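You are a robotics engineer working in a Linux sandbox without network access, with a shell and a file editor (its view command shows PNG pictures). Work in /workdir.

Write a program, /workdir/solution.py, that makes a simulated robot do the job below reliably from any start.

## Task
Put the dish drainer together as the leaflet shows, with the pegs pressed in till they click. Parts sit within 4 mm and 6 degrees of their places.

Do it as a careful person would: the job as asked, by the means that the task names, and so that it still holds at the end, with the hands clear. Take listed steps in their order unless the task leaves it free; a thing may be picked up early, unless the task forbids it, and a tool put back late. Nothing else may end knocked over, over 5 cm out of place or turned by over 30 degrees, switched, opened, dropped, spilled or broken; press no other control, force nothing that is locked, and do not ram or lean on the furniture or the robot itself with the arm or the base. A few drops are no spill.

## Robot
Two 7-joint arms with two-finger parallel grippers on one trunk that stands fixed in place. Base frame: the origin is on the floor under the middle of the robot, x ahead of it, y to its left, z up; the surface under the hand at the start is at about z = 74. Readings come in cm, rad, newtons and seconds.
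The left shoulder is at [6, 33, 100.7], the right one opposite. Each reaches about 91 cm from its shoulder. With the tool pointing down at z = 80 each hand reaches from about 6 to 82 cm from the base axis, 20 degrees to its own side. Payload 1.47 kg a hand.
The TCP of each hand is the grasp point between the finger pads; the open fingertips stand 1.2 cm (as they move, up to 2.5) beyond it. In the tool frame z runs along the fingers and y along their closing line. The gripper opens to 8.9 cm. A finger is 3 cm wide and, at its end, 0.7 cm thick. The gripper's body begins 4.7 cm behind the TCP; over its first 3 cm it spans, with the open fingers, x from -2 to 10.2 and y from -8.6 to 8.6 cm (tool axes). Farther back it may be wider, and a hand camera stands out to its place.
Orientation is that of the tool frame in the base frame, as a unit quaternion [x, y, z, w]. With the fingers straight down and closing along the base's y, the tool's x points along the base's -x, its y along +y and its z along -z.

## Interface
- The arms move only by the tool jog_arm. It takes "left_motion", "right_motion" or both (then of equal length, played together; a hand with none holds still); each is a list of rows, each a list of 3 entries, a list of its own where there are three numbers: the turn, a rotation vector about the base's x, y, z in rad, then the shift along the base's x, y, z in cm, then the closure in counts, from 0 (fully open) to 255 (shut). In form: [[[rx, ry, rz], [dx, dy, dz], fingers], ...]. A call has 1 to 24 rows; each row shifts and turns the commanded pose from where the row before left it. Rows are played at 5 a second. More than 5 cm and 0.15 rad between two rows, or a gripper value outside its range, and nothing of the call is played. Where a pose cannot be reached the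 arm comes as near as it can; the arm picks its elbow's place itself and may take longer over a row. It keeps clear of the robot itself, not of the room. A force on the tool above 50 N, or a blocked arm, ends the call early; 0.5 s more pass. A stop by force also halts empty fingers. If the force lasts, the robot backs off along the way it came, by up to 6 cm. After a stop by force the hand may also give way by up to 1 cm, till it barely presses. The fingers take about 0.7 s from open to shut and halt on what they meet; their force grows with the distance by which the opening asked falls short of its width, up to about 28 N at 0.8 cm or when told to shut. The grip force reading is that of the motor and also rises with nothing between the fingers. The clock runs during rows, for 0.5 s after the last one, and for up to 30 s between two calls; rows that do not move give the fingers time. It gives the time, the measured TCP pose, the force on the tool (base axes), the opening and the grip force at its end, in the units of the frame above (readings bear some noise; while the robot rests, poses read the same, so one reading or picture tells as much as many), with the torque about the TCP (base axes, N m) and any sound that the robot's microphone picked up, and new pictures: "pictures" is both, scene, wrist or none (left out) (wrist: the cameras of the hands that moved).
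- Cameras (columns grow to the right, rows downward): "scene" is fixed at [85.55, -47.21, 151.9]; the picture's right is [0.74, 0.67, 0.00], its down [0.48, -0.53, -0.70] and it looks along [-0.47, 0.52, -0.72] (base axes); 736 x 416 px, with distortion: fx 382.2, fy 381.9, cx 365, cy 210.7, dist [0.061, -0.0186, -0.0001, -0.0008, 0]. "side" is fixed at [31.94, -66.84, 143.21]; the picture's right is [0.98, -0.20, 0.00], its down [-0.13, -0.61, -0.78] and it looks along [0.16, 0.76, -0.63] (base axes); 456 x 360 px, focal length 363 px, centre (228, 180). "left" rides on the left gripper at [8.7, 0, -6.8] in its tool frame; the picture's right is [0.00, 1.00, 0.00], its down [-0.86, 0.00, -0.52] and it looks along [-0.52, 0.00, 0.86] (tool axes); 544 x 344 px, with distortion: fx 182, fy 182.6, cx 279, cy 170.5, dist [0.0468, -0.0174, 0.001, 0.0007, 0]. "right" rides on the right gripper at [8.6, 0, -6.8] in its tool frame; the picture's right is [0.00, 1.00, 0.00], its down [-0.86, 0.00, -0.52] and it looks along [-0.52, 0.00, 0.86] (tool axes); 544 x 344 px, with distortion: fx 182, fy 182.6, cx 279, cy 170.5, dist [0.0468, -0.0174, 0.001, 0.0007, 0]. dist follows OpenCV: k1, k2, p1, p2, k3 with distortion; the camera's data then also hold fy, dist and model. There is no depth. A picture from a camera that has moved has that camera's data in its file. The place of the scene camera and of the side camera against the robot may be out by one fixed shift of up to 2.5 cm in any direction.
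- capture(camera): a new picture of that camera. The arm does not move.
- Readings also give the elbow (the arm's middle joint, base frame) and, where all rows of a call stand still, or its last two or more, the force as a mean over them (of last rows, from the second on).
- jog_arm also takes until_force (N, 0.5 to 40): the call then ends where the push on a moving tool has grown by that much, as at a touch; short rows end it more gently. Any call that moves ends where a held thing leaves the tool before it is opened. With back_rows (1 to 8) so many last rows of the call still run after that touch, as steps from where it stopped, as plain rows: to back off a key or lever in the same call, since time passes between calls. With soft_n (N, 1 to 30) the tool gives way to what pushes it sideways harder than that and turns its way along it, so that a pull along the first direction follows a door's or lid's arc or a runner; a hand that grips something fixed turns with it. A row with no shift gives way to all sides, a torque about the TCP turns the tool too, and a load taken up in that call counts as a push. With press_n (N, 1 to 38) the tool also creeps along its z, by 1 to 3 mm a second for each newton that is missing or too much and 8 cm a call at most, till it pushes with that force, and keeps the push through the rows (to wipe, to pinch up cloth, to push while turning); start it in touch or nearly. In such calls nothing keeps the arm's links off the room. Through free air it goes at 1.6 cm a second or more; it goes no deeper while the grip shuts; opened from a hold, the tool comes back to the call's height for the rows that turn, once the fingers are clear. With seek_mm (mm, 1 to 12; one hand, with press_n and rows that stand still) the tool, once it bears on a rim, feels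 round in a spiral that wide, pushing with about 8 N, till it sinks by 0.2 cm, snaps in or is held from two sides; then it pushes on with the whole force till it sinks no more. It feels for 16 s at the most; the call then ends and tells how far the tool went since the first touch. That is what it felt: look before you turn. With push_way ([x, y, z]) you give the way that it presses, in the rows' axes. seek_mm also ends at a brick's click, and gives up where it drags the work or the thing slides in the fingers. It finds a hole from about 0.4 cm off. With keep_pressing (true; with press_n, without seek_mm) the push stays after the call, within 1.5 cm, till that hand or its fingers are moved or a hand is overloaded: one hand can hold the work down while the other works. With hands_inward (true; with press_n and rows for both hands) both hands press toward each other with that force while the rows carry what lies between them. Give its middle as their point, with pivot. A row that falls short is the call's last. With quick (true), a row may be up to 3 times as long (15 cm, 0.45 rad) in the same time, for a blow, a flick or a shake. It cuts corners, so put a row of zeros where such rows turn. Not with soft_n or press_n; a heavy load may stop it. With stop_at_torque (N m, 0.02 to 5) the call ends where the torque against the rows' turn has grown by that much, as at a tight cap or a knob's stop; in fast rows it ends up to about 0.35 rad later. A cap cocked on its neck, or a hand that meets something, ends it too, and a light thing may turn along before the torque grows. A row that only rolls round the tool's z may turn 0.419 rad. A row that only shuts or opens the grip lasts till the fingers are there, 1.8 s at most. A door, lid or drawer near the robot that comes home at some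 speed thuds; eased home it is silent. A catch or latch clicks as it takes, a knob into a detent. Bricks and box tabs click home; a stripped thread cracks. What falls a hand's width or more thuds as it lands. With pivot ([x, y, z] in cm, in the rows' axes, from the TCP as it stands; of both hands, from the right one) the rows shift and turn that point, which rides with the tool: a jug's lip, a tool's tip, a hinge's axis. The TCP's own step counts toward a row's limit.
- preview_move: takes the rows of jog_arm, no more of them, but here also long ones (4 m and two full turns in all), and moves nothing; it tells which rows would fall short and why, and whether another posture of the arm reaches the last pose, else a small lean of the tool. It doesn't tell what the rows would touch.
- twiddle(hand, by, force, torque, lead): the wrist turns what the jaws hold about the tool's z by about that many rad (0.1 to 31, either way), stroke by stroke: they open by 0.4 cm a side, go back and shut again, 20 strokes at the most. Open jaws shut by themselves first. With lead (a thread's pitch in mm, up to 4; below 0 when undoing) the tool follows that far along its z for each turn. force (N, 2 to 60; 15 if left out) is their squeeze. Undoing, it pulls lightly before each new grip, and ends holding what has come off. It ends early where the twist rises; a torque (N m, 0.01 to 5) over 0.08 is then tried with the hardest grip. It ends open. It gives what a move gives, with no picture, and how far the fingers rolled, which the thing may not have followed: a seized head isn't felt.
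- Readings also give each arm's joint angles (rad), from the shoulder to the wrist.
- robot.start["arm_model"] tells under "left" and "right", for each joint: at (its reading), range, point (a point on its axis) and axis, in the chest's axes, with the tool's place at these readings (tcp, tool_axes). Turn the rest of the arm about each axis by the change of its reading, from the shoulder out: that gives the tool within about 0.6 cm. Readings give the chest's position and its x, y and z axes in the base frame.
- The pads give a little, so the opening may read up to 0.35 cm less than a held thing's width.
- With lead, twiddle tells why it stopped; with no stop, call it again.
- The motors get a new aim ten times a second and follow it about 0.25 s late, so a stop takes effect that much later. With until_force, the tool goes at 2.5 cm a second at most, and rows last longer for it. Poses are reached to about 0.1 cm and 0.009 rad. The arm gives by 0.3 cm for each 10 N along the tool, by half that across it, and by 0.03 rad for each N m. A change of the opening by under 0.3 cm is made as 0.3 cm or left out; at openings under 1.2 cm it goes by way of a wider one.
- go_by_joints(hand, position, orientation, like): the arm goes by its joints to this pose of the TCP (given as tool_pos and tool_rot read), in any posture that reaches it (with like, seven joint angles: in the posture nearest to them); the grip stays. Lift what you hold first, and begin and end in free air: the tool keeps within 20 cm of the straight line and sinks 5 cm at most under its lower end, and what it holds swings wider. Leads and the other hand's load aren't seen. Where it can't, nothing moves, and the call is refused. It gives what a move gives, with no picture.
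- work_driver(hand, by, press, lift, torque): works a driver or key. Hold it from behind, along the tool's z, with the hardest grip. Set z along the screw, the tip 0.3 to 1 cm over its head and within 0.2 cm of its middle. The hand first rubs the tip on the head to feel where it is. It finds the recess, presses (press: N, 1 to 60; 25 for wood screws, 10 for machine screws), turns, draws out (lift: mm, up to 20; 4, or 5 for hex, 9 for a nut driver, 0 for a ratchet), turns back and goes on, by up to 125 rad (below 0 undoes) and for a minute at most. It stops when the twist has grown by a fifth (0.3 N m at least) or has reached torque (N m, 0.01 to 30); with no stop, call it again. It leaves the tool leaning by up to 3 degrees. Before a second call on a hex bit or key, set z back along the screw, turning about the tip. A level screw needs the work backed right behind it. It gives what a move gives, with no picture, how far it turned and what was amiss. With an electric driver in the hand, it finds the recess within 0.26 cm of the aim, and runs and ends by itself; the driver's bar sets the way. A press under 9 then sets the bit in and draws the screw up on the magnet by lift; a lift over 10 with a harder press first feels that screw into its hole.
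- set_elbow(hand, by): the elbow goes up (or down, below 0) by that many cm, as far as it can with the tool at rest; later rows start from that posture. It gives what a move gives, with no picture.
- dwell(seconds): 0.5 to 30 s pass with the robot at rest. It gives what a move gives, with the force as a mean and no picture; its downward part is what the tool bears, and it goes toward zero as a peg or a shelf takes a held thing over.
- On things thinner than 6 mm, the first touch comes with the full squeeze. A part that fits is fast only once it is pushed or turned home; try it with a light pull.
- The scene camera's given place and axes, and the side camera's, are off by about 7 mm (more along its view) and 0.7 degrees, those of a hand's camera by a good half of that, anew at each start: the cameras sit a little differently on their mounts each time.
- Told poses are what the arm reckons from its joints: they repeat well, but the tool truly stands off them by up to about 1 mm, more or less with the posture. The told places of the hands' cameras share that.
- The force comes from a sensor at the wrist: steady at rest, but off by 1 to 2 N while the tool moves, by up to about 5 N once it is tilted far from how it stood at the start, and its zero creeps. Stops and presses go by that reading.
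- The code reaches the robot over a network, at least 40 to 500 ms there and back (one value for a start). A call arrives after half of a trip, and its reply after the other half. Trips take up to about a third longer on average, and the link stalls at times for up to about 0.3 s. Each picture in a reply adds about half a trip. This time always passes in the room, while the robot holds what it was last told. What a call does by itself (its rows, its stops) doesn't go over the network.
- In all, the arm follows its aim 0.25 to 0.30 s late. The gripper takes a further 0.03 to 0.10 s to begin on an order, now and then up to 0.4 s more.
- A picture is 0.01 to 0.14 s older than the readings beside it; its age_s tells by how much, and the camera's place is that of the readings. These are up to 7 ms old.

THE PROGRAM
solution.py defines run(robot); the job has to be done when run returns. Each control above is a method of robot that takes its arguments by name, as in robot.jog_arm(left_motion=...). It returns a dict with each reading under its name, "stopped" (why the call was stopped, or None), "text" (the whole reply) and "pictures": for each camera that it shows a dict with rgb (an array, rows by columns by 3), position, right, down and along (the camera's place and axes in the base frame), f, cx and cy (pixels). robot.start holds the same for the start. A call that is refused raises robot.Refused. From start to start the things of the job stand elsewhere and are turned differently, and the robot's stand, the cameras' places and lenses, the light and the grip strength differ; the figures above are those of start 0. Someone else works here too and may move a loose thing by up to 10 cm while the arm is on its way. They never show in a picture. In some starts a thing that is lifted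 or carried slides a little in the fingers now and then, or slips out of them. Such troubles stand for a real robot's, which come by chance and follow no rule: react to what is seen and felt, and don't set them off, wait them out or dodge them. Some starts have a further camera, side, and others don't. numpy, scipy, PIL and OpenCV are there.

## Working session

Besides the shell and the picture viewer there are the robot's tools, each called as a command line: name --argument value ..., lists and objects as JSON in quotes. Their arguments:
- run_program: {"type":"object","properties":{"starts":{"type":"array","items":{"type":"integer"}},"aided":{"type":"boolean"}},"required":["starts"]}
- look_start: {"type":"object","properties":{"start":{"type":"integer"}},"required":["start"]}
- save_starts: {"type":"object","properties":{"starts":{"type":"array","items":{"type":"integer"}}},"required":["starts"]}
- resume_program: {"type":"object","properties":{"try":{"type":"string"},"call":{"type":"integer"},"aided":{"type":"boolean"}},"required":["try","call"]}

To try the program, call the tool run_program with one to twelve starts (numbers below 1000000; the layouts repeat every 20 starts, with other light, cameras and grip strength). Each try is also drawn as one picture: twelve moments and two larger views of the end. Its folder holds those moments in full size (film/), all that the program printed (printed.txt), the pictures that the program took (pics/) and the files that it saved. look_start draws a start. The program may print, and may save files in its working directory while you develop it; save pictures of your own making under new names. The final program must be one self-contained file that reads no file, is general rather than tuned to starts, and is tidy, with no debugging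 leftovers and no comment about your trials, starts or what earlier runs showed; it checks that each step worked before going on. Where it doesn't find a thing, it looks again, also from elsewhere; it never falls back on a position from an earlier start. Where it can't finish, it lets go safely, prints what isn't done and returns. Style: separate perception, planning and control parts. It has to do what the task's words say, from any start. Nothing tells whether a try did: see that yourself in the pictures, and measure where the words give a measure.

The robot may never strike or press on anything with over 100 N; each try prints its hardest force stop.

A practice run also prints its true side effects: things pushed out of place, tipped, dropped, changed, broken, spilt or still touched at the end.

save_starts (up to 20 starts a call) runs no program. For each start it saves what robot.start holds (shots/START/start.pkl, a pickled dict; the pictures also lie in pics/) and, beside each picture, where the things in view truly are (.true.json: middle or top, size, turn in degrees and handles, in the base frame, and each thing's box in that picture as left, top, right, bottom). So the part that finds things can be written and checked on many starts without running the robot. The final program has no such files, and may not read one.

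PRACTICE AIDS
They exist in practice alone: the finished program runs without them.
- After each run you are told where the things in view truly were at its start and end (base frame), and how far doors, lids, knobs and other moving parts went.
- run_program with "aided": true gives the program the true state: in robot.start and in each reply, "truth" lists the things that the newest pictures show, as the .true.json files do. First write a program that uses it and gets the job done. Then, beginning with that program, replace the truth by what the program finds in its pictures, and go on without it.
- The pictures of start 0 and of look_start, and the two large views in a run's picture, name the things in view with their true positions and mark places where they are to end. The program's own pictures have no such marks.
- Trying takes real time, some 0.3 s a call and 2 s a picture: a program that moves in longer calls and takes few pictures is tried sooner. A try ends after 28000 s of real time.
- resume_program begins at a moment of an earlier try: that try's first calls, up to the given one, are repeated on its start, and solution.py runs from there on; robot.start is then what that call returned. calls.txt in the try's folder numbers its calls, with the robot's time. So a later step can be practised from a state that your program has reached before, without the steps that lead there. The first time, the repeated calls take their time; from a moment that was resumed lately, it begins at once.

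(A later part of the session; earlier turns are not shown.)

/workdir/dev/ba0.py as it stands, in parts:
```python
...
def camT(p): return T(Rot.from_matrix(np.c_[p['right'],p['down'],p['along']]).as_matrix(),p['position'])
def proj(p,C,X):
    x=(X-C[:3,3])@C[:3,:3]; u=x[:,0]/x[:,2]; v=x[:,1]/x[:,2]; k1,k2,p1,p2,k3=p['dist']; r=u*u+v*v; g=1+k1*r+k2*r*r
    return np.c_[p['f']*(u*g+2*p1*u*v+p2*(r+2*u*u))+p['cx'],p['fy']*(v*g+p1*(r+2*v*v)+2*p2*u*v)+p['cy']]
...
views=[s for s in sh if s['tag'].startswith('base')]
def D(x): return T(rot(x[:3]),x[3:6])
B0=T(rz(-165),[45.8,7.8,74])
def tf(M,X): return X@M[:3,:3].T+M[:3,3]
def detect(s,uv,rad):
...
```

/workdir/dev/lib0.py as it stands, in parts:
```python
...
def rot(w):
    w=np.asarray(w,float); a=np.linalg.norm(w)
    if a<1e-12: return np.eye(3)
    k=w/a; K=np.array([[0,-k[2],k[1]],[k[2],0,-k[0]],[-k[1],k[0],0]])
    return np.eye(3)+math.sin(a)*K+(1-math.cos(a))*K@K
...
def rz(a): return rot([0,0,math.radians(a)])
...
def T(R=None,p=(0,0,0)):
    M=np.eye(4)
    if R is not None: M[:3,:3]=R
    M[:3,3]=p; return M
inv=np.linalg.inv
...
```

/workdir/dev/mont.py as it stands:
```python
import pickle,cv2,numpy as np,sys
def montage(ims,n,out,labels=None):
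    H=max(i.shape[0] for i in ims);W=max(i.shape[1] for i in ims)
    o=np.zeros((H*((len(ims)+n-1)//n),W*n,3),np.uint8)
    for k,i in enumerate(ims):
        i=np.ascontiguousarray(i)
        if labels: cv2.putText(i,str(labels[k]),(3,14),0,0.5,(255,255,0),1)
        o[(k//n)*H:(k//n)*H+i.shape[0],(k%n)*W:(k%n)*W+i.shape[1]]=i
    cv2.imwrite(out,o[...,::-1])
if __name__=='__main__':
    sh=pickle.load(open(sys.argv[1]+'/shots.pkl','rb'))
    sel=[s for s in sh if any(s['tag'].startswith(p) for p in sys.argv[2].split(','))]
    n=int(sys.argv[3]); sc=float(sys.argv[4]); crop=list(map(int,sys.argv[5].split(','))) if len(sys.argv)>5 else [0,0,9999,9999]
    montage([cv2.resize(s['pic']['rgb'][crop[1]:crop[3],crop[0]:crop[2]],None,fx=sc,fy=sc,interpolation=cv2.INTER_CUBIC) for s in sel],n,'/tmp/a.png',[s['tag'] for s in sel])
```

View /tmp/a.png

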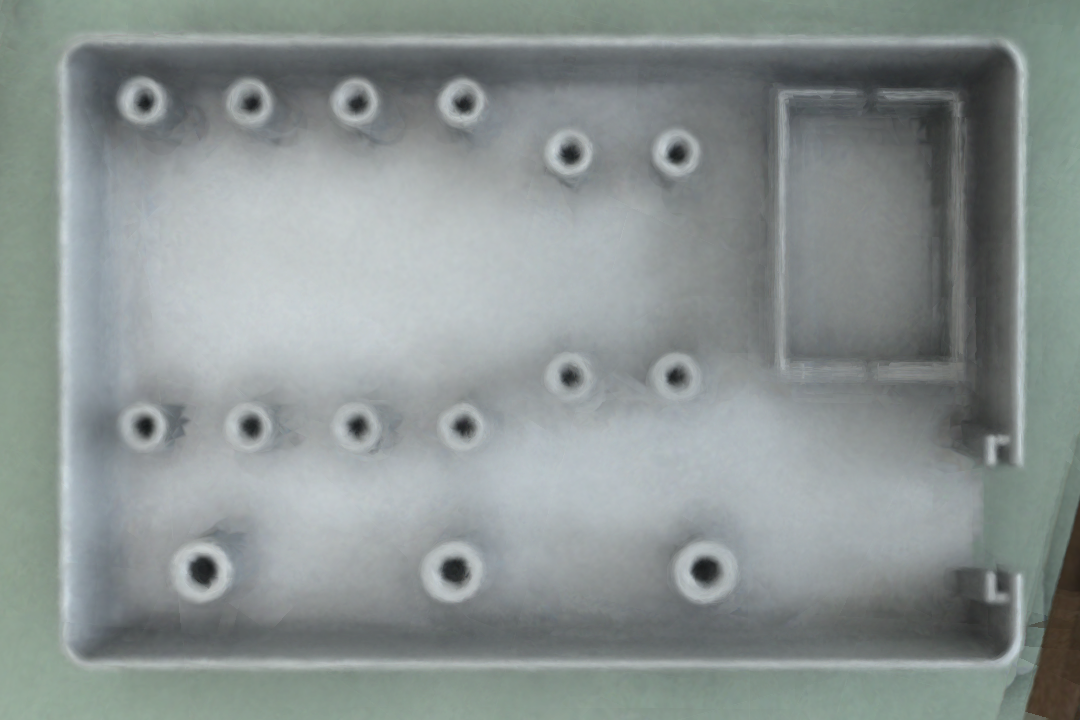

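```bash
cd /workdir; cat > dev/t2.py <<'E'
import sys; sys.path.insert(0,'dev')
from ba0 import *
x0=pickle.load(open('/tmp/ba0.pkl','rb'))
obs=[detect(s,proj(s['pic'],camT(s['pic'])@D(x0),tf(B0,x0[6:].reshape(-1,3))),3) for s in views]
H=np.array([[x,y,2.6] for x in(-13.5,-9.9,-6.3,-2.7) for y in (8.5,-2.5)]+[[x,y,2.6] for x in(0.9,4.5) for y in(6.8,-0.8)]+[[x,-7.45,2.6] for x in(-11.55,-3.05,5.45)])
for s in views[:3]:
    Tt=T(Rot.from_quat(s['read']['left_tool_rot']).as_matrix(),s['read']['left_tool_pos']); M=inv(Tt)@camT(s['pic']); print(M[:3,3],M[:3,2],M[:3,0])
def run(use):
    def res(x):
        x=x*use; out=[]
        for s,o in zip(views,obs):
            p=dict(s['pic']); p['f']*=1+x[15]; p['fy']*=1+x[15]; t=np.array(s['read']['left_tool_pos'])
            C=T(None,t)@T(rot(x[12:15]))@T(None,-t)@camT(p)@D(x)
            out.append(np.nan_to_num(proj(p,C,tf(B0@D(x[6:12]),H))-o).ravel())
        return np.concatenate(out)
    r=least_squares(res,np.r_[x0[:6],0,0,0,0,.25,.25,0,0,0,0],loss='cauchy',f_scale=0.3); e=r.fun[r.fun!=0]; x=r.x*use
    print('med',np.median(abs(e)).round(3),'cost',round(r.cost,2),'mount',x[:6],'base',x[6:12],'tilt',x[12:15],'f',x[15].round(4))
run(np.array([1]*6+[0,0,1,1,1,1]+[0]*4))
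run(np.array([1]*6+[1,1,1,1,1,1]+[0]*4))
run(np.array([1]*6+[0,0,1,1,1,1]+[1,1,0,0]))
run(np.array([1]*6+[0,0,1,1,1,1]+[1,1,1,1]))
run(np.array([1]*6+[1,1,1,1,1,1]+[1,1,1,1]))
run(np.array([1]*6+[0,0,1,0,0,0]+[1,1,1,1]))
E
python3 dev/t2.py
```

```text
[ 8.7   -0.062 -6.719] [-0.519 -0.001  0.855] [-0.003  1.    -0.001]
[ 8.665 -0.014 -6.745] [-0.517 -0.003  0.856] [-0.003  1.     0.001]
[ 8.62  -0.068 -6.741] [-0.518  0.     0.856] [-0.001  1.    -0.   ]
med 0.19 cost 10.32 mount [-0.004  0.005 -0.003  0.087  0.254 -0.108] base [-0.     0.    -0.001  0.077  0.249  0.147] tilt [0. 0. 0.] f 0.0
med 0.176 cost 9.49 mount [-0.002  0.005 -0.003  0.084  0.366 -0.228] base [ 0.005  0.004 -0.001  0.07   0.256  0.265] tilt [0. 0. 0.] f 0.0
med 0.16 cost 9.2 mount [-0.002  0.004 -0.003  0.092  0.35  -0.207] base [-0.     0.    -0.001  0.101  0.192  0.249] tilt [0.004 0.003 0.   ] f 0.0
med 0.155 cost 9.08 mount [-0.004  0.008 -0.011  0.021  0.26  -0.114] base [-0.    -0.    -0.001  0.101  0.19   0.114] tilt [ 0.004  0.003 -0.009] f 0.0013
med 0.15 cost 8.84 mount [-0.004  0.009 -0.011  0.017  0.255 -0.107] base [ 0.001  0.004 -0.001  0.069  0.2    0.094] tilt [ 0.004  0.001 -0.009] f 0.0014
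med 0.277 cost 15.41 mount [-0.003  0.008 -0.014  0.044  0.213  0.001] base [-0.    -0.    -0.003 -0.     0.     0.   ] tilt [ 0.017 -0.001 -0.011] f 0.0013
```

```bash
cd /workdir; cat > dev/t3.py <<'E'
import sys; sys.path.insert(0,'dev')
from ba0 import *
import json,glob
for s in range(10):
    st=pickle.load(open(f'shots/{s}/start.pkl','rb'))
    for h in ('left','right'):
        p=st['pictures'][h]; th={t['name']:t for f in glob.glob(f'shots/{s}/pics/*.true.json') for t in json.load(open(f))['things']}
        def col(X):
            uv=proj(p,camT(p),np.array(X,float)); x=(np.array(X)-p['position'])@p['along']; ok=(x>0)&(uv[:,0]>3)&(uv[:,0]<540)&(uv[:,1]>3)&(uv[:,1]<190)
            if ok.sum()<1: return ' '*15
            c=np.median([p['rgb'][int(v)-1:int(v)+2,int(u)-1:int(u)+2].mean((0,1)) for u,v in uv[ok]],0); return '%3d %5.2f %5.2f'%(c[1],np.log(c[1]/c[0]),np.log(c[1]/c[2]))
        B=th['drainer base']; Bt=T(rz(B['yaw']),B['centre'])
        c=p['rgb'][330:340,250:300].mean((0,1))
        cup=th['cutlery cup']['centre']; w=th.get('hoop board' if h=='left' else 'cutlery cup board')
        g=p['rgb'].astype(float).mean(2); d=g-ndi.gaussian_filter(g,1)
        print(s,h[0],'body %3d %5.2f %5.2f'%(c[1],np.log(c[1]/c[0]),np.log(c[1]/c[2])),'|base',col(tf(Bt,np.array([[x,3,-1.3] for x in(-10,-5,0,5)]))),'|tab',col(tf(Bt,np.array([[x,y,-1.6] for x in(-10,0,10) for y in (-14,14)]))),'|cup',col([np.array(cup)+[0,0,z] for z in(-3,-1,1)]),'|wood',col([np.array(w['centre'])+[x,y,-.7] for x in(-5,0,5) for y in(-4,4)]) if w else '','|n %.1f'%(1.48*np.median(abs(d))))
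E
python3 dev/t3.py; python3 -c "
import sys; sys.path.insert(0,'dev')
from mont import *
import pickle
ims=[pickle.load(open(f'shots/{s}/start.pkl','rb'))['pictures'][h]['rgb'] for s,h in ((1,'right'),(2,'right'),(4,'right'),(5,'right'),(7,'right'),(9,'right'),(4,'left'),(5,'left'),(8,'left'))]
montage([i[:300,20:520] for i in ims],3,'/tmp/a.png')"
```

```text
0 l body 160  0.03 -0.02 |base 140  0.03 -0.00 |tab 112  0.09  0.06 |cup  84  0.32  1.03 |wood 112 -0.17  0.36 |n 1.6
0 r body 140  0.00  0.03 |base 120  0.01  0.04 |tab 101  0.09  0.13 |cup  26  0.27  0.86 |wood 120 -0.23  0.42 |n 1.2
1 l body 107 -0.03  0.04 |base                 |tab  98  0.08  0.10 |cup 122  0.08  0.10 |wood  |n 0.9
1 r body 144  0.05 -0.03 |base 138  0.08 -0.02 |tab 117  0.16  0.06 |cup  28  0.66  1.66 |wood 134 -0.15  0.38 |n 1.0
2 l body  84  0.03  0.01 |base 105  0.00  0.05 |tab  92  0.07  0.15 |cup 116 -0.01  0.04 |wood 105 -0.25  0.40 |n 1.5
2 r body 137 -0.05  0.06 |base 105 -0.02  0.03 |tab  79  0.06  0.13 |cup  66  0.35  1.25 |wood  95 -0.25  0.42 |n 1.2
3 l body 154 -0.09  0.15 |base  94 -0.05  0.10 |tab  81  0.07  0.15 |cup                 |wood 105 -0.29  0.44 |n 1.0
3 r body 187  0.02 -0.03 |base 118 -0.01  0.08 |tab 103  0.10  0.14 |cup 135  0.39  0.94 |wood  |n 1.8
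4 l body 157 -0.03  0.05 |base 107 -0.02  0.06 |tab  86  0.07  0.14 |cup 114  0.27  1.22 |wood  95 -0.20  0.40 |n 1.3
4 r body 149 -0.08  0.20 |base 123 -0.01  0.05 |tab  96  0.08  0.14 |cup  43  0.27  0.86 |wood 107 -0.26  0.45 |n 1.1
5 l body 125 -0.01  0.21 |base 145  0.05  0.00 |tab 108  0.13  0.10 |cup                 |wood 139 -0.18  0.35 |n 1.3
5 r body 159  0.03  0.01 |base 150  0.03  0.02 |tab 109  0.11  0.12 |cup 123  0.37  1.03 |wood 138 -0.18  0.44 |n 1.8
6 l body 154 -0.04  0.13 |base 125 -0.01  0.07 |tab  86  0.08  0.15 |cup  82  0.34  1.12 |wood 128 -0.22  0.42 |n 1.5
6 r body 128 -0.07  0.10 |base 139 -0.04  0.07 |tab 124  0.06  0.15 |cup  40  0.16  0.59 |wood 131 -0.24  0.45 |n 1.4
7 l body 134  0.02  0.06 |base 141  0.07  0.02 |tab 103  0.16  0.11 |cup                 |wood 144 -0.16  0.33 |n 2.2
7 r body 105 -0.01  0.09 |base 130  0.04  0.05 |tab 111  0.13  0.12 |cup  86  0.34  1.20 |wood 135 -0.18  0.43 |n 1.3
8 l body 181 -0.05  0.13 |base 143 -0.01  0.07 |tab 116  0.08  0.18 |cup  91  0.29  1.20 |wood 135 -0.23  0.42 |n 2.3
8 r body 162 -0.14  0.42 |base 193 -0.06  0.10 |tab 144  0.02  0.18 |cup  56  0.08  0.48 |wood 159 -0.28  0.50 |n 2.2
9 l body  90 -0.02  0.11 |base 104 -0.02  0.07 |tab  83  0.07  0.18 |cup                 |wood 126 -0.26  0.42 |n 1.9
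9 r body  98 -0.03  0.07 |base 108 -0.01  0.08 |tab  81  0.06  0.16 |cup  34  0.36  0.99 |wood 101 -0.22  0.49 |n 1.4
```

View /tmp/a.png

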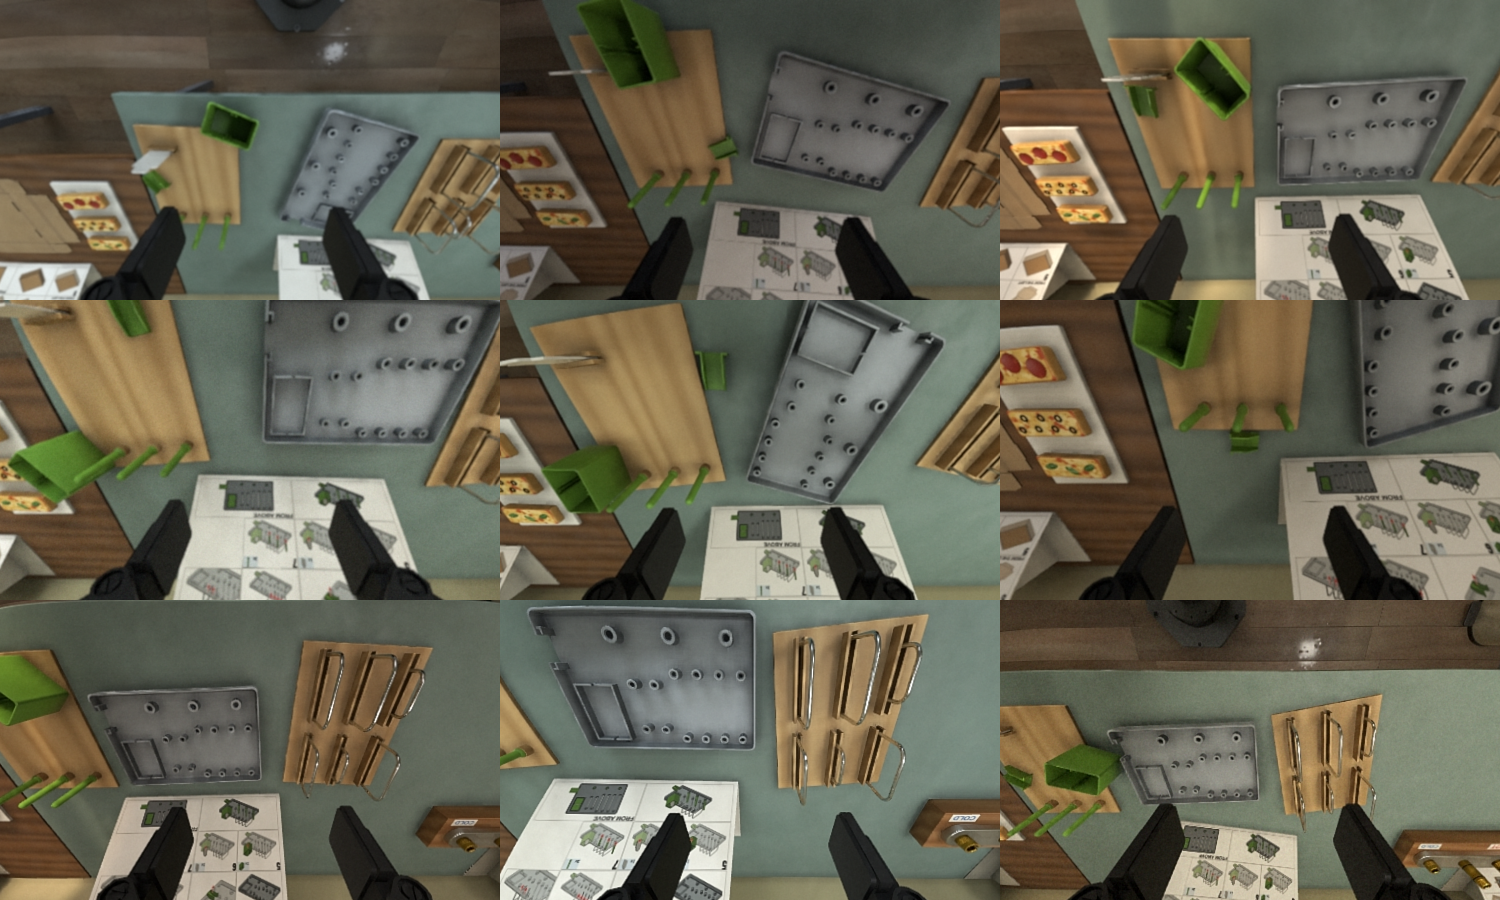

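```bash
cd /workdir; mkdir -p src; cat > src/a_geom.py <<'E'
"""Assembles the dish drainer in the leaflet's order: spout, tall hoops, low hoops, cup, divider, pegs.

Sections: geometry, the kit and the gripper (models), perception, planning, control, the job.
Lengths are in cm. A pose is a 4 x 4 matrix in the robot's base frame.
"""
import itertools
import math
from dataclasses import dataclass, field

import cv2
import numpy as np
from scipy import ndimage
from scipy.optimize import least_squares
from scipy.spatial.transform import Rotation


# ======================================================================================== geometry

UP = np.array([0.0, 0.0, 1.0])
inv = np.linalg.inv
norm = np.linalg.norm


def rotation(vector):
    return cv2.Rodrigues(np.asarray(vector, float))[0]


def rotvec(matrix):
    return Rotation.from_matrix(matrix[:3, :3]).as_rotvec()


def frame(matrix=np.eye(3), origin=(0, 0, 0)):
    pose = np.eye(4)
    pose[:3, :3], pose[:3, 3] = matrix, origin
    return pose


def shift(x=0.0, y=0.0, z=0.0):
    return frame(origin=(x, y, z))


def turn(axis, degrees):
    return frame(rotation(np.eye(3)["xyz".index(axis)] * math.radians(degrees)))


def upright(x, y, z, yaw):
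    return shift(x, y, z) @ turn("z", yaw)


def nudge(six):
    """The small pose change given by a rotation vector and a shift."""
    return frame(rotation(six[:3]), six[3:])


def carry(pose, points):
    return np.asarray(points, float) @ pose[:3, :3].T + pose[:3, 3]


def raised(pose, height):
    return shift(z=height) @ pose


def yaw_of(pose):
    return math.degrees(math.atan2(pose[1, 0], pose[0, 0]))


def tilt_of(pose):
    return math.degrees(math.acos(np.clip(pose[2, 2], -1, 1)))


def angle_between(a, b):
    return math.degrees(norm(rotvec(a @ inv(b))))


def gap(a, b):
    return norm(a[:3, 3] - b[:3, 3])


def grid(*axes):
    return np.array(list(itertools.product(*axes)), float)


def span(low, high, step):
    return np.linspace(low, high, max(2, math.ceil(abs(high - low) / step) + 1))


def box_skin(xs, ys, zs, step=0.5):
    """Points on the four sides and the top of a box."""
    points = grid(span(*xs, step), span(*ys, step), span(*zs, step))
    return points[np.isin(points[:, 0], xs) | np.isin(points[:, 1], ys) | (points[:, 2] == zs[1])]


def ring(radius, z, count=16):
    a = np.arange(count) * 2 * math.pi / count
    return np.c_[radius * np.cos(a), radius * np.sin(a), np.full(count, z)]


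def box_distance(points, boxes):
    """Distance of each point from the nearest of some axis-aligned boxes (rows of low and high corner)."""
    outside = np.maximum(boxes[None, :, 0] - points[:, None], points[:, None] - boxes[None, :, 1])
    return norm(np.maximum(outside, 0), axis=2).min(axis=1)


E
cat > src/b_kit.py <<'E'
# ========================================================================= the kit and the gripper
# A part's frame has its origin in the middle of its underside, z up, and y the way the fingers close on it.

@dataclass(eq=False)
class Kind:
    name: str
    size: tuple                 # along x, y, z
    pieces: list                # convex pieces whose union gives the outline
    cloud: np.ndarray           # surface points, for clearance
    width: float                # between the finger pads
    hold: tuple                 # the point that goes between the pads
    depths: tuple               # how far the fingertips may pass that point, best first
    turns: tuple                # turns about z that leave the part looking the same
    entry: float                # how far it sinks from first meeting its seat till it is home


WIRE_RADIUS = 0.3
HOOP_BEND = 2.0


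def hoop_wire(half_span, height, step=0.5):
    """The centre line of a hoop, from one foot to the other."""
    top, bend = height - WIRE_RADIUS, HOOP_BEND
    leg = [(half_span, 0, z) for z in span(0, top - bend, step)[:-1]]
    arc = [(half_span - bend + bend * math.cos(a), 0, top - bend + bend * math.sin(a))
           for a in span(0, math.pi / 2, step / bend)[:-1]]
    half = np.array(leg + arc + [(x, 0, top) for x in span(half_span - bend, 0, step)])
    return np.r_[half, half[-2::-1] * (-1, 1, 1)]


def hoop_kind(name, half_span, height):
    wire = hoop_wire(half_span, height)
    cloud = np.concatenate([wire + (0, y, z) for y, z in ((WIRE_RADIUS, 0), (-WIRE_RADIUS, 0), (0, WIRE_RADIUS))])
    return Kind(name, (2 * (half_span + WIRE_RADIUS), 0.6, height), [wire], cloud, 0.6,
                (0, 0, height - WIRE_RADIUS), (1.8, 1.4, 1.0), (0, 180), 2.3)


def prism(outline_xz, y_low, y_high):
    return np.array([(x, y, z) for x, z in outline_xz for y in (y_low, y_high)], float)


def spout_kind():
    wall = [(-2.7, 0), (2.7, 0), (2.7, 1.1), (0.0, 2.2), (-2.7, 2.2)]
    ear = [(-2.7, 0), (-2.4, 0), (-2.4, 2.2), (-2.7, 2.2)]
    pieces = [grid((-2.7, 2.7), (-1.7, 1.7), (0, 0.3)), prism(wall, 1.4, 1.7), prism(wall, -1.7, -1.4),
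              prism(ear, 1.4, 2.4), prism(ear, -2.4, -1.4)]
    cloud = np.r_[box_skin((-2.7, 2.7), (-1.7, 1.7), (0, 2.2)), box_skin((-2.7, -2.4), (-2.4, 2.4), (0, 2.2))]
    return Kind("spout", (5.4, 4.8, 2.2), pieces, cloud, 3.4, (0.3, 0, 1.3), (1.0, 0.6, 0.2), (0,), 2.8)


def cup_kind():
    corner = 0.5
    outline = np.concatenate([ring(corner, 0)[np.arange(4 * k, 4 * k + 5) % 16] + (sx * (4.5 - corner), sy * (2.8 - corner), 0)
                              for k, (sx, sy) in enumerate(((1, 1), (-1, 1), (-1, -1), (1, -1)))])
    return Kind("cup", (9.0, 5.6, 9.5), [np.r_[outline, outline + 9.5 * UP]],
                box_skin((-4.5, 4.5), (-2.8, 2.8), (0, 9.5)), 5.6, (0, 0, 7.8), (1.6, 0.8), (0, 180), 2.0)


def divider_kind():
    plate = [(-2.4, 0), (2.4, 0), (2.4, 9.0), (1.4, 9.6), (-1.4, 9.6), (-2.4, 9.0)]
    tab = [(-1.4, 9.0), (1.4, 9.0), (1.4, 10.7), (0.9, 11.2), (-0.9, 11.2), (-1.4, 10.7)]
    cloud = np.r_[box_skin((-2.4, 2.4), (-0.15, 0.15), (0, 9.0)), box_skin((-1.4, 1.4), (-0.15, 0.15), (9.0, 11.2))]
    return Kind("divider", (4.8, 0.3, 11.2), [prism(plate, -0.15, 0.15), prism(tab, -0.15, 0.15)], cloud, 0.3,
                (0, 0, 10.3), (1.3, 0.7, 0.3), (0, 180), 9.2)


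def peg_kind():
    pieces = [np.r_[ring(0.3, 0), ring(0.4, 0.15), ring(0.4, 1.7)],
              np.r_[ring(0.95, 1.6), ring(0.95, 1.85), ring(0.65, 2.3)],
              np.r_[ring(0.66, 1.7), ring(0.6, 10.8), ring(0.45, 11.2), ring(0.2, 11.4)]]
    cloud = np.concatenate([ring(0.65, z, 6) for z in span(0, 11.4, 0.6)])
    return Kind("peg", (1.9, 1.9, 11.4), pieces, cloud, 1.25, (0, 0, 9.7), (1.4,), tuple(range(0, 360, 30)), 1.6)


SPOUT, CUP, DIVIDER, PEG = spout_kind(), cup_kind(), divider_kind(), peg_kind()
TALL_HOOP, LOW_HOOP = hoop_kind("tall hoop", 5.5, 9.8), hoop_kind("low hoop", 3.8, 6.4)
HOOPS = (TALL_HOOP, LOW_HOOP)

# The drainer's base: its x points to the end with the notch and the cup's collar.
BASE_HALF = (16.0, 10.5)
BASE_FLOOR, BASE_RIM, COLLAR_TOP, BORE_TOP, SOCKET_TOP = 0.4, 3.2, 2.4, 2.6, 2.8
TALL_XS, LOW_XS, PEG_XS = (-13.5, -9.9, -6.3, -2.7), (0.9, 4.5), (-11.5, -3.0, 5.5)
HOOP_Y, PEG_Y, NOTCH_Y = 3.0, -7.47, -5.5
COLLAR = (11.2, 4.2)
BORES = np.r_[grid(TALL_XS, (HOOP_Y + 5.5, HOOP_Y - 5.5), (BORE_TOP,)),
              grid(LOW_XS, (HOOP_Y + 3.8, HOOP_Y - 3.8), (BORE_TOP,)), grid(PEG_XS, (PEG_Y,), (BORE_TOP,))]
BORE_RADII = np.array([0.36] * 12 + [0.46] * 3)

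# The leaflet's steps: each part with its seat in the base's frame.
STEPS = ([(SPOUT, upright(17.95, NOTCH_Y, BASE_FLOOR, 0))]
         + [(TALL_HOOP, upright(x, HOOP_Y, 0.5, 90)) for x in TALL_XS]
         + [(LOW_HOOP, upright(x, HOOP_Y, 0.5, 90)) for x in LOW_XS]
         + [(CUP, upright(*COLLAR, BASE_FLOOR, 90)), (DIVIDER, upright(*COLLAR, BASE_FLOOR + 0.3, 0))]
         + [(PEG, upright(x, PEG_Y, 1.2, 0)) for x in PEG_XS])


def base_cloud():
    walls = box_skin((-BASE_HALF[0], BASE_HALF[0]), (-BASE_HALF[1], BASE_HALF[1]), (0, BASE_RIM), 0.6)
    walls = walls[(abs(walls[:, 0]) == BASE_HALF[0]) | (abs(walls[:, 1]) == BASE_HALF[1])]
    walls = walls[(walls[:, 0] < BASE_HALF[0]) | (abs(walls[:, 1] - NOTCH_Y) > 1.8)]
    sockets = np.concatenate([ring(0.9, SOCKET_TOP, 6) + (x, y, 0) for x, y, _ in BORES])
    return np.r_[walls, sockets]


BASE_CLOUD = base_cloud()

# The two boards that the parts come on: x along the long side, pointing away from the robot.
BOARD_HALF, BOARD_TOP, HOLDER_TOP = (15.0, 11.5), 0.9, 3.3
HOOP_SLOTS = [upright(x, y, BOARD_TOP, 0) for x in (-7.6, 7.6) for y in (-7.5, 0, 7.5)]
DIVIDER_SLOT = upright(-10.0, -5.5, BOARD_TOP, 90)
PEG_HOLDERS = [upright(11.0, y, BOARD_TOP + 0.2, 0) for y in (8.0, 1.5, -5.0)]
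HOOP_RAILS = np.concatenate([carry(slot, box_skin((-6.7, 6.7), (-0.9, 0.9), (0, 2.4), 0.7)) for slot in HOOP_SLOTS])
CUP_BOARD_HOLDERS = np.concatenate([carry(DIVIDER_SLOT, box_skin((-2.8, 2.8), (-0.7, 0.7), (0, 2.5)))]
                                   + [carry(holder, box_skin((-0.9, 0.9), (-0.9, 0.9), (0, 1.8))) for holder in PEG_HOLDERS])

# The leaflet leans back from its foot; x points away from the robot.
LEAFLET_CLOUD = np.array([(0.59 * s, y, 0.81 * s) for s in span(0, 33, 1.0) for y in span(-21.5, 21.5, 1.0)])

FULL_OPENING = 8.9
CAMERA_IN_TOOL = np.array([8.65, 0.0, -6.8])
CAMERA_LEAN = 31.0


def fingertip(opening):
    """How far the fingertips stand beyond the TCP."""
    return math.sqrt(5.2 ** 2 - (opening / 2 - 1) ** 2) - 2.7


def gripper_boxes(opening):
    """The hand as boxes in the tool frame."""
    inner, tip = opening / 2, fingertip(opening)
    knee = np.array([inner + 1.4, tip - 4.6])
    corner = np.array([np.interp(opening, (0.7, 4.6, 8.9), values) for values in ((5.7, 7.3, 8.8), (-4.0, -5.3, -7.3))])
    side = [((-1.5, inner, tip - 1.0), (1.5, inner + 0.75, tip)), ((-1.5, inner, -5.0), (1.5, inner + 1.4, tip - 1.0))]
    for k in range(6):
        (y0, z0), y1 = knee + (corner - knee) * k / 6, knee[0] + (corner[0] - knee[0]) * (k + 1) / 6
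        side.append(((-1.5, y0, -9.0), (1.5, y1, z0)))
    other = [((low[0], -high[1], low[2]), (high[0], -low[1], high[2])) for low, high in side]
    body = [((-2.4, -5.4, -8.0), (2.4, 5.4, -4.7)), ((-3.8, -5.4, -19.0), (3.8, 5.4, -8.0)),
            ((-6.2, -1.6, -13.3), (-3.0, 1.6, -7.6)), ((-5.5, -5.5, -32.0), (5.5, 5.5, -19.0)),
            ((3.5, -1.0, -13.2), (8.0, 1.0, -9.0)), ((7.0, -1.8, -10.7), (10.9, 1.8, -6.3))]
    return np.array(side + other + body)


@dataclass(eq=False)
class Part:
    kind: Kind
    pose: np.ndarray
    seat: np.ndarray = None     # its pose in the base's frame, once it is fitted
    in_holder: bool = False


@dataclass
class World:
    """What is known of the work table."""
    table: float = 74.0
    base: np.ndarray = None
    hoop_board: np.ndarray = None
    cup_board: np.ndarray = None
    leaflet: np.ndarray = None
    parts: list = field(default_factory=list)

    def move_base(self, pose):
        self.base = pose
        for part in self.parts:
            if part.seat is not None:
                part.pose = pose @ part.seat

    def floor(self, points):
        """Height of the surface under each point."""
        height = np.full(len(points), self.table)
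        for pose, half, top in ((self.hoop_board, BOARD_HALF, BOARD_TOP), (self.cup_board, BOARD_HALF, BOARD_TOP),
                                (self.base, BASE_HALF, BASE_FLOOR)):
            if pose is not None:
                height[np.all(abs(carry(inv(pose), points)[:, :2]) < half, axis=1)] = self.table + top
        return height

    def obstacles(self, but=(), with_base=True):
        things = [(self.hoop_board, HOOP_RAILS), (self.cup_board, CUP_BOARD_HOLDERS), (self.leaflet, LEAFLET_CLOUD),
                  (self.base if with_base else None, BASE_CLOUD)]
        things += [(part.pose, part.kind.cloud) for part in self.parts if part not in but]
        return np.concatenate([carry(pose, cloud) for pose, cloud in things if pose is not None] + [np.zeros((1, 3))])


E
cat > src/d_plan.py <<'E'
# ======================================================================================== planning

FINGERS_DOWN = frame(np.diag([1.0, -1.0, -1.0]))
TRAVEL_CLEARANCE = 14.5         # the underside of what is carried, over the table: above the tallest part
STRAIGHT_ELBOW = 0.8            # the elbow joint stays bent by more than this
WRIST_ROLL_LIMIT = 2.7


def tool_down(azimuth, lean=0.0):
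    """Fingers down with the camera on the side of `azimuth`; `lean` swings the fingertips to that side."""
    return turn("z", azimuth) @ turn("y", -lean) @ FINGERS_DOWN


class Kinematics:
    """One arm's joints, for judging reach and for turning the wrist the way round that it can go."""

    def __init__(self, start, hand):
        model = start["arm_model"][hand]
        chest = frame(np.array(start["chest axes"]).T, start["chest position"])
        self.home, self.limits = np.array(model["at"]), np.array(model["range"])
        self.points, self.axes = carry(chest, model["point"]), np.array(model["axis"]) @ chest[:3, :3].T
        self.axes /= norm(self.axes, axis=1)[:, None]
        self.tool = chest @ frame(np.array(model["tool_axes"]).T, model["tcp"])
        self.shoulder = self.points[0]

    def forward(self, joints):
        """The tool's pose, and a point and the direction of each joint's axis."""
        matrix, origin, points, axes = np.eye(3), np.zeros(3), [], []
        for point, axis, angle in zip(self.points, self.axes, joints - self.home):
            points.append(matrix @ point + origin)
            axes.append(matrix @ axis)
            step = rotation(axes[-1] * angle)
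            matrix, origin = step @ matrix, step @ (origin - points[-1]) + points[-1]
        return frame(matrix, origin) @ self.tool, np.array(points), np.array(axes)

    def bearing(self, point):
        return math.degrees(math.atan2(point[1] - self.shoulder[1], point[0] - self.shoulder[0]))

    def solve(self, goal):
        """Joint angles for the goal with the elbow up, or None."""
        joints = np.array([math.radians(self.bearing(goal[:3, 3])) * self.axes[0][2], 0.2, 0, 1.8, 0, 1.1, 0])
        pose, _, axes = self.forward(joints)
        joints[6] = math.atan2(axes[6] @ np.cross(pose[:3, 0], goal[:3, 0]), pose[:3, 0] @ goal[:3, 0])
        free = [0, 1, 3, 4, 5, 6]
        for _ in range(25):
            pose, points, axes = self.forward(joints)
            error = np.r_[goal[:3, 3] - pose[:3, 3], 30 * rotvec(goal @ inv(pose))]
            if norm(error) < 0.03:
                joints[6] = (joints[6] + math.pi) % (2 * math.pi) - math.pi
                return joints
            jacobian = np.c_[np.cross(axes, pose[:3, 3] - points), 30 * axes].T[:, free]
            step = np.linalg.solve(jacobian.T @ jacobian + np.eye(6), jacobian.T @ error)
            joints[free] += step / max(1, abs(step).max() / 0.4)
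        return None

    def strain(self, goal):
        """0 for a comfortable pose, more near the arm's limits, infinite beyond them."""
        joints = self.solve(goal)
        if (joints is None or joints[3] < STRAIGHT_ELBOW or abs(joints[6]) > WRIST_ROLL_LIMIT or joints[5] < 0.15
                or np.any(joints < self.limits[:, 0] + 0.1) or np.any(joints > self.limits[:, 1] - 0.1)):
            return math.inf
        return 2 * max(0, 1.1 - joints[3]) + max(0, abs(joints[6]) - 1.8) + max(0, 0.4 - joints[5])

    def path(self, start, joints, goal):
        """Poses along the straight line to the goal, each within one row's reach of the one before."""
        target = self.solve(goal)

        def attitude(t):
            if target is None:
                return rotation(t * rotvec(goal @ inv(start))) @ start[:3, :3]
            return rotation((1 - t) * slack) @ self.forward(joints + t * (target - joints))[0][:3, :3]

        slack = rotvec(start @ inv(self.forward(joints)[0]))
        probes = [attitude(t) for t in np.linspace(0, 1, 21)]
        sweep = 20 * max(norm(rotvec(b @ a.T)) for a, b in zip(probes, probes[1:]))
        count = max(1, math.ceil(sweep / 0.13), math.ceil(gap(start, goal) / 4))
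        return [frame(attitude(t), start[:3, 3] + t * (goal[:3, 3] - start[:3, 3]))
                for t in np.linspace(0, 1, count + 1)[1:-1]] + [goal]


def clearance(world, obstacles, tool, opening, way=UP, length=12.0):
    """The least room that the hand has at `tool` and on the straight way there from `length` along `way`."""
    boxes = gripper_boxes(opening)
    corners = carry(tool, np.concatenate([grid(*box.T) for box in boxes[[0, 1, 8, 9, -1]]]))
    room = (corners[:, 2] - world.floor(corners)).min() + 0.3
    near = obstacles[norm(obstacles - carry(tool, (0, 0, -8)), axis=1) < 24]
    local, step = carry(inv(tool), near), way @ tool[:3, :3]
    for along in np.arange(0, length + 0.1, 1.5):
        points = local - along * step
        points = points[np.all((points > (-8.5, -11, -34)) & (points < (13, 11, 4.5)), axis=1)]
        if len(points):
            room = min(room, box_distance(points, boxes).min())
    return min(room, 2.0)


def room_for(kind, pose, obstacles):
    """The least room beside a part that is let down to `pose`."""
    half = np.array(kind.size) / 2
    column = np.array([[(-half[0], -half[1], 0.3), (half[0], half[1], 30)]])
    return box_distance(carry(inv(pose), obstacles), column).min()


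@dataclass
class Grasp:
    hand: str
    tool_in_part: np.ndarray
    opening: float              # of the fingers on their way to the part
    target: np.ndarray          # where the part is to go
    cost: float = 0.0


def holds(kind):
    """The ways to hold a part, each with its cost: (cost, tool pose in the part's frame)."""
    sides = kind.turns if len(kind.turns) > 1 else (0, 180)
    for side, lean, (rank, depth) in itertools.product(sides, (0, 10, -10, 20, -20, 30, -30, 38, -38), enumerate(kind.depths)):
        cost = (lean / 20) ** 2 + 0.3 * rank + (0.4 if kind is SPOUT and side == 0 else 0)
        yield cost, shift(*kind.hold) @ tool_down(side, lean) @ shift(z=depth - fingertip(kind.width))


def travel_pose(world, tool, part_pose):
    """The tool pose straight above, where the part that it holds clears everything on the table."""
    return raised(tool, world.table + TRAVEL_CLEARANCE - part_pose[2, 3])


def release_opening(kind):
    return kind.width + (1.0 if kind in HOOPS else 1.4)


def plan_pick(world, arm, part, tool_in_part, obstacles):
    """(cost, opening) for taking the part so, or None."""
    tool = part.pose @ tool_in_part
    for spare in (2.4, 1.4):
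        opening = min(FULL_OPENING, part.kind.width + spare)
        room = min(clearance(world, obstacles, tool, opening, part.pose[:3, 2]),
                   clearance(world, obstacles, tool, part.kind.width))
        if room >= 0.45:
            cost = arm.strain(tool) + arm.strain(travel_pose(world, tool, part.pose)) + max(0, 1 - room)
            return (cost, opening) if cost < math.inf else None
    return None


def plan_place(world, arm, kind, target, tool_in_part, obstacles):
    """The cost of setting a part down at the target so; infinite where that can't be done."""
    tool = target @ tool_in_part
    room = clearance(world, obstacles, tool, release_opening(kind))
    if room < 0.3:
        return math.inf
    return arm.strain(tool) + arm.strain(travel_pose(world, tool, target)) + max(0, 0.8 - room)


def plan_transfer(world, arms, part, targets, ignore=()):
    """The best grasp that takes the part to one of the target poses, or None."""
    obstacles = world.obstacles(but=[part, *ignore])
    loose = [other for other in world.parts if other.seat is None and other is not part and other not in ignore]
    targets = [target for target in targets
               if all(room_for(part.kind, target, carry(other.pose, other.kind.cloud)) > 0.8 for other in loose)]
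    best = None
    for base_cost, tool_in_part in sorted(holds(part.kind), key=lambda hold: hold[0]):
        if not targets or (best and base_cost >= best.cost):
            break
        for hand, arm in arms.items():
            if norm(part.pose[:2, 3] - arm.shoulder[:2]) > 85:
                continue
            pick = plan_pick(world, arm, part, tool_in_part, obstacles)
            if pick is None or (best and base_cost + pick[0] >= best.cost):
                continue
            for target in targets:
                cost = base_cost + pick[0] + plan_place(world, arm, part.kind, target, tool_in_part, obstacles)
                if cost < (best.cost if best else math.inf):
                    best = Grasp(hand, tool_in_part, pick[1], target, cost)
    return best


def seat_poses(world, kind, seat):
    return [world.base @ seat @ turn("z", angle) for angle in kind.turns]


E
cat > dev/truthworld.py <<'E'
KN={'tall hoop':(TALL_HOOP,90),'low hoop':(LOW_HOOP,90),'cutlery cup':(CUP,90),'cup divider':(DIVIDER,0),'drain spout':(SPOUT,0),'glass peg':(PEG,0)}
def true_pose(t):
    k,dy=KN[t['name']]; c=t['centre']; return upright(c[0],c[1],c[2]-k.size[2]/2,t['yaw']+dy)
def world_from(things):
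    w=World(); seen=set()
    for t in things:
        c=t.get('centre'); key=(t['name'],tuple(c or ()))
        if key in seen: continue
        seen.add(key)
        if t['name']=='drainer base': w.base=upright(c[0],c[1],74,t['yaw'])
        if t['name']=='hoop board': w.hoop_board=upright(c[0],c[1],74,t['yaw']+90)
        if t['name']=='cutlery cup board': w.cup_board=upright(c[0],c[1],74,t['yaw']+90)
        if t['name']=='leaflet': w.leaflet=upright(c[0],c[1],74,t['yaw']+90)@shift(-9.65)
        if t['name'] in KN: w.parts.append(Part(KN[t['name']][0],true_pose(t)))
    return w
E
cat > dev/t4.py <<'E'
import glob,json,pickle,time,sys
exec(''.join(open(f).read() for f in ['src/a_geom.py','src/b_kit.py','src/d_plan.py','dev/truthworld.py']))
np.set_printoptions(precision=2,suppress=True,linewidth=200)
for s in range(10):
    st=pickle.load(open(f'shots/{s}/start.pkl','rb'))
    w=world_from([t for f in glob.glob(f'shots/{s}/pics/*.true.json') for t in json.load(open(f))['things']])
    if s in(0,2):
        for p in w.parts:
            b=w.hoop_board if p.kind in HOOPS else w.cup_board
            print(p.kind.name,(inv(b)@p.pose)[:3,3],round(yaw_of(inv(b)@p.pose)),end='; ')
    arms={h:Kinematics(st,h) for h in('left','right')}; out=[]; t0=time.time()
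    for kind,seat in STEPS:
        c=[p for p in w.parts if p.kind is kind and p.seat is None]
        if not c: out.append('--'); continue
        p=c[0]; g=plan_transfer(w,arms,p,seat_poses(w,kind,seat))
        if g is None: out.append(kind.name+':NONE')
        else: out.append(f"{kind.name[:3]}:{g.hand[0]}{180-tilt_of(g.tool_in_part):.0f}/{g.cost:.1f}")
        p.seat=seat; w.move_base(w.base)
    print('\n',s,' '.join(out),round(time.time()-t0,1))
E
python3 dev/t4.py
```

```text
tall hoop [7.55 7.53 0.9 ] 0; tall hoop [ 7.62 -7.44  0.9 ] 0; tall hoop [-7.54  0.01  0.9 ] 0; tall hoop [-7.55 -7.53  0.9 ] 0; low hoop [ 7.64 -0.    0.9 ] 0; low hoop [-7.63  7.54  0.9 ] 0; cup [-14.45   9.07   0.85] 131; divider [-10.    -5.48   0.9 ] -90; spout [ 2.54 -6.94  0.9 ] 31; peg [11.03  7.93  1.1 ] 90; peg [10.99  1.43  1.1 ] 90; peg [11.05 -5.09  1.1 ] 90; 
 0 spo:r0/1.9 tal:l0/0.0 tal:l0/0.0 tal:l0/0.0 tal:l0/0.0 low hoop:NONE low:l0/0.0 cup:l0/0.0 div:r0/0.7 peg:r10/0.6 peg:r0/0.0 peg:r0/0.0 4.2

 1 spout:NONE tal:l10/0.2 tal:l10/0.2 tal:l0/0.0 tal:l0/0.0 low hoop:NONE low:l0/0.2 cup:r30/2.6 divider:NONE peg:r10/0.2 peg:r10/0.2 peg:r10/0.2 3.4
tall hoop [7.6  7.51 0.9 ] 0; tall hoop [ 7.52 -7.5   0.9 ] 0; tall hoop [-7.61  0.1   0.9 ] 0; tall hoop [-7.6  -7.41  0.9 ] 0; low hoop [7.61 0.   0.9 ] 0; low hoop [-7.62  7.51  0.9 ] 0; cup [-12.44   1.84   0.85] -172; divider [-9.9  -5.56  0.9 ] -90; spout [ 5.17 10.63  0.9 ] -69; peg [10.99  8.12  1.1 ] 90; peg [11.06  1.61  1.1 ] 90; peg [11.14 -4.89  1.1 ] 90; 
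 2 spo:r10/1.1 tal:l0/0.0 tal:l0/0.0 tal:l0/0.0 tal:l0/0.0 low hoop:NONE low:l0/0.0 cup:r10/1.1 div:r0/0.7 peg:r0/0.0 peg:r0/0.0 peg:r0/0.0 1.8

 3 spo:r0/1.1 tal:l10/0.4 tal:l0/0.1 tal:l0/0.0 tal:l0/0.0 low hoop:NONE low:l0/0.0 cup:r0/0.0 div:r0/0.7 peg:r0/0.0 peg:r0/0.0 peg:r0/0.0 1.6

 4 spout:NONE tal:l0/0.0 tal:l0/0.0 tal:l0/0.0 tal:l0/0.0 low hoop:NONE low:l0/0.0 cup:l0/0.0 div:r0/0.7 peg:r0/0.0 peg:r0/0.0 peg:r0/0.0 2.7

 5 spo:r0/1.4 tal:l0/0.0 tal:l0/0.0 tal:l0/0.0 tal:l0/0.0 low hoop:NONE low:l0/0.0 cup:r0/0.0 div:r0/0.7 peg:r0/0.0 peg:r0/0.0 peg:r0/0.0 1.9

 6 spo:r10/1.5 tal:l0/0.0 tal:l0/0.0 tal:l0/0.0 tal:l0/0.0 low hoop:NONE low:l0/0.1 cup:r0/0.0 div:r0/0.7 peg:r0/0.0 peg:r0/0.0 peg:r0/0.0 1.5

 7 spo:r0/1.6 tal:l0/0.0 tal:l0/0.0 tal:l0/0.0 tal:l0/0.0 low hoop:NONE low:l0/0.0 cup:r10/0.7 div:r0/0.7 peg:l10/0.2 peg:r10/0.2 peg:r0/0.0 3.9

 8 spout:NONE tal:l0/0.0 tal:l0/0.0 tal:l0/0.0 tal:l0/0.0 low hoop:NONE low:l0/0.0 cup:r0/0.0 div:r0/0.7 peg:r10/0.2 peg:r0/0.0 peg:r0/0.0 1.4

 9 spout:NONE tal:l0/0.0 tal:l0/0.0 tal:l0/0.0 tal:l0/0.0 low hoop:NONE low:l0/0.0 cup:r0/0.0 div:r0/0.7 peg:r0/0.0 peg:r0/0.0 peg:r0/0.0 2.1
```

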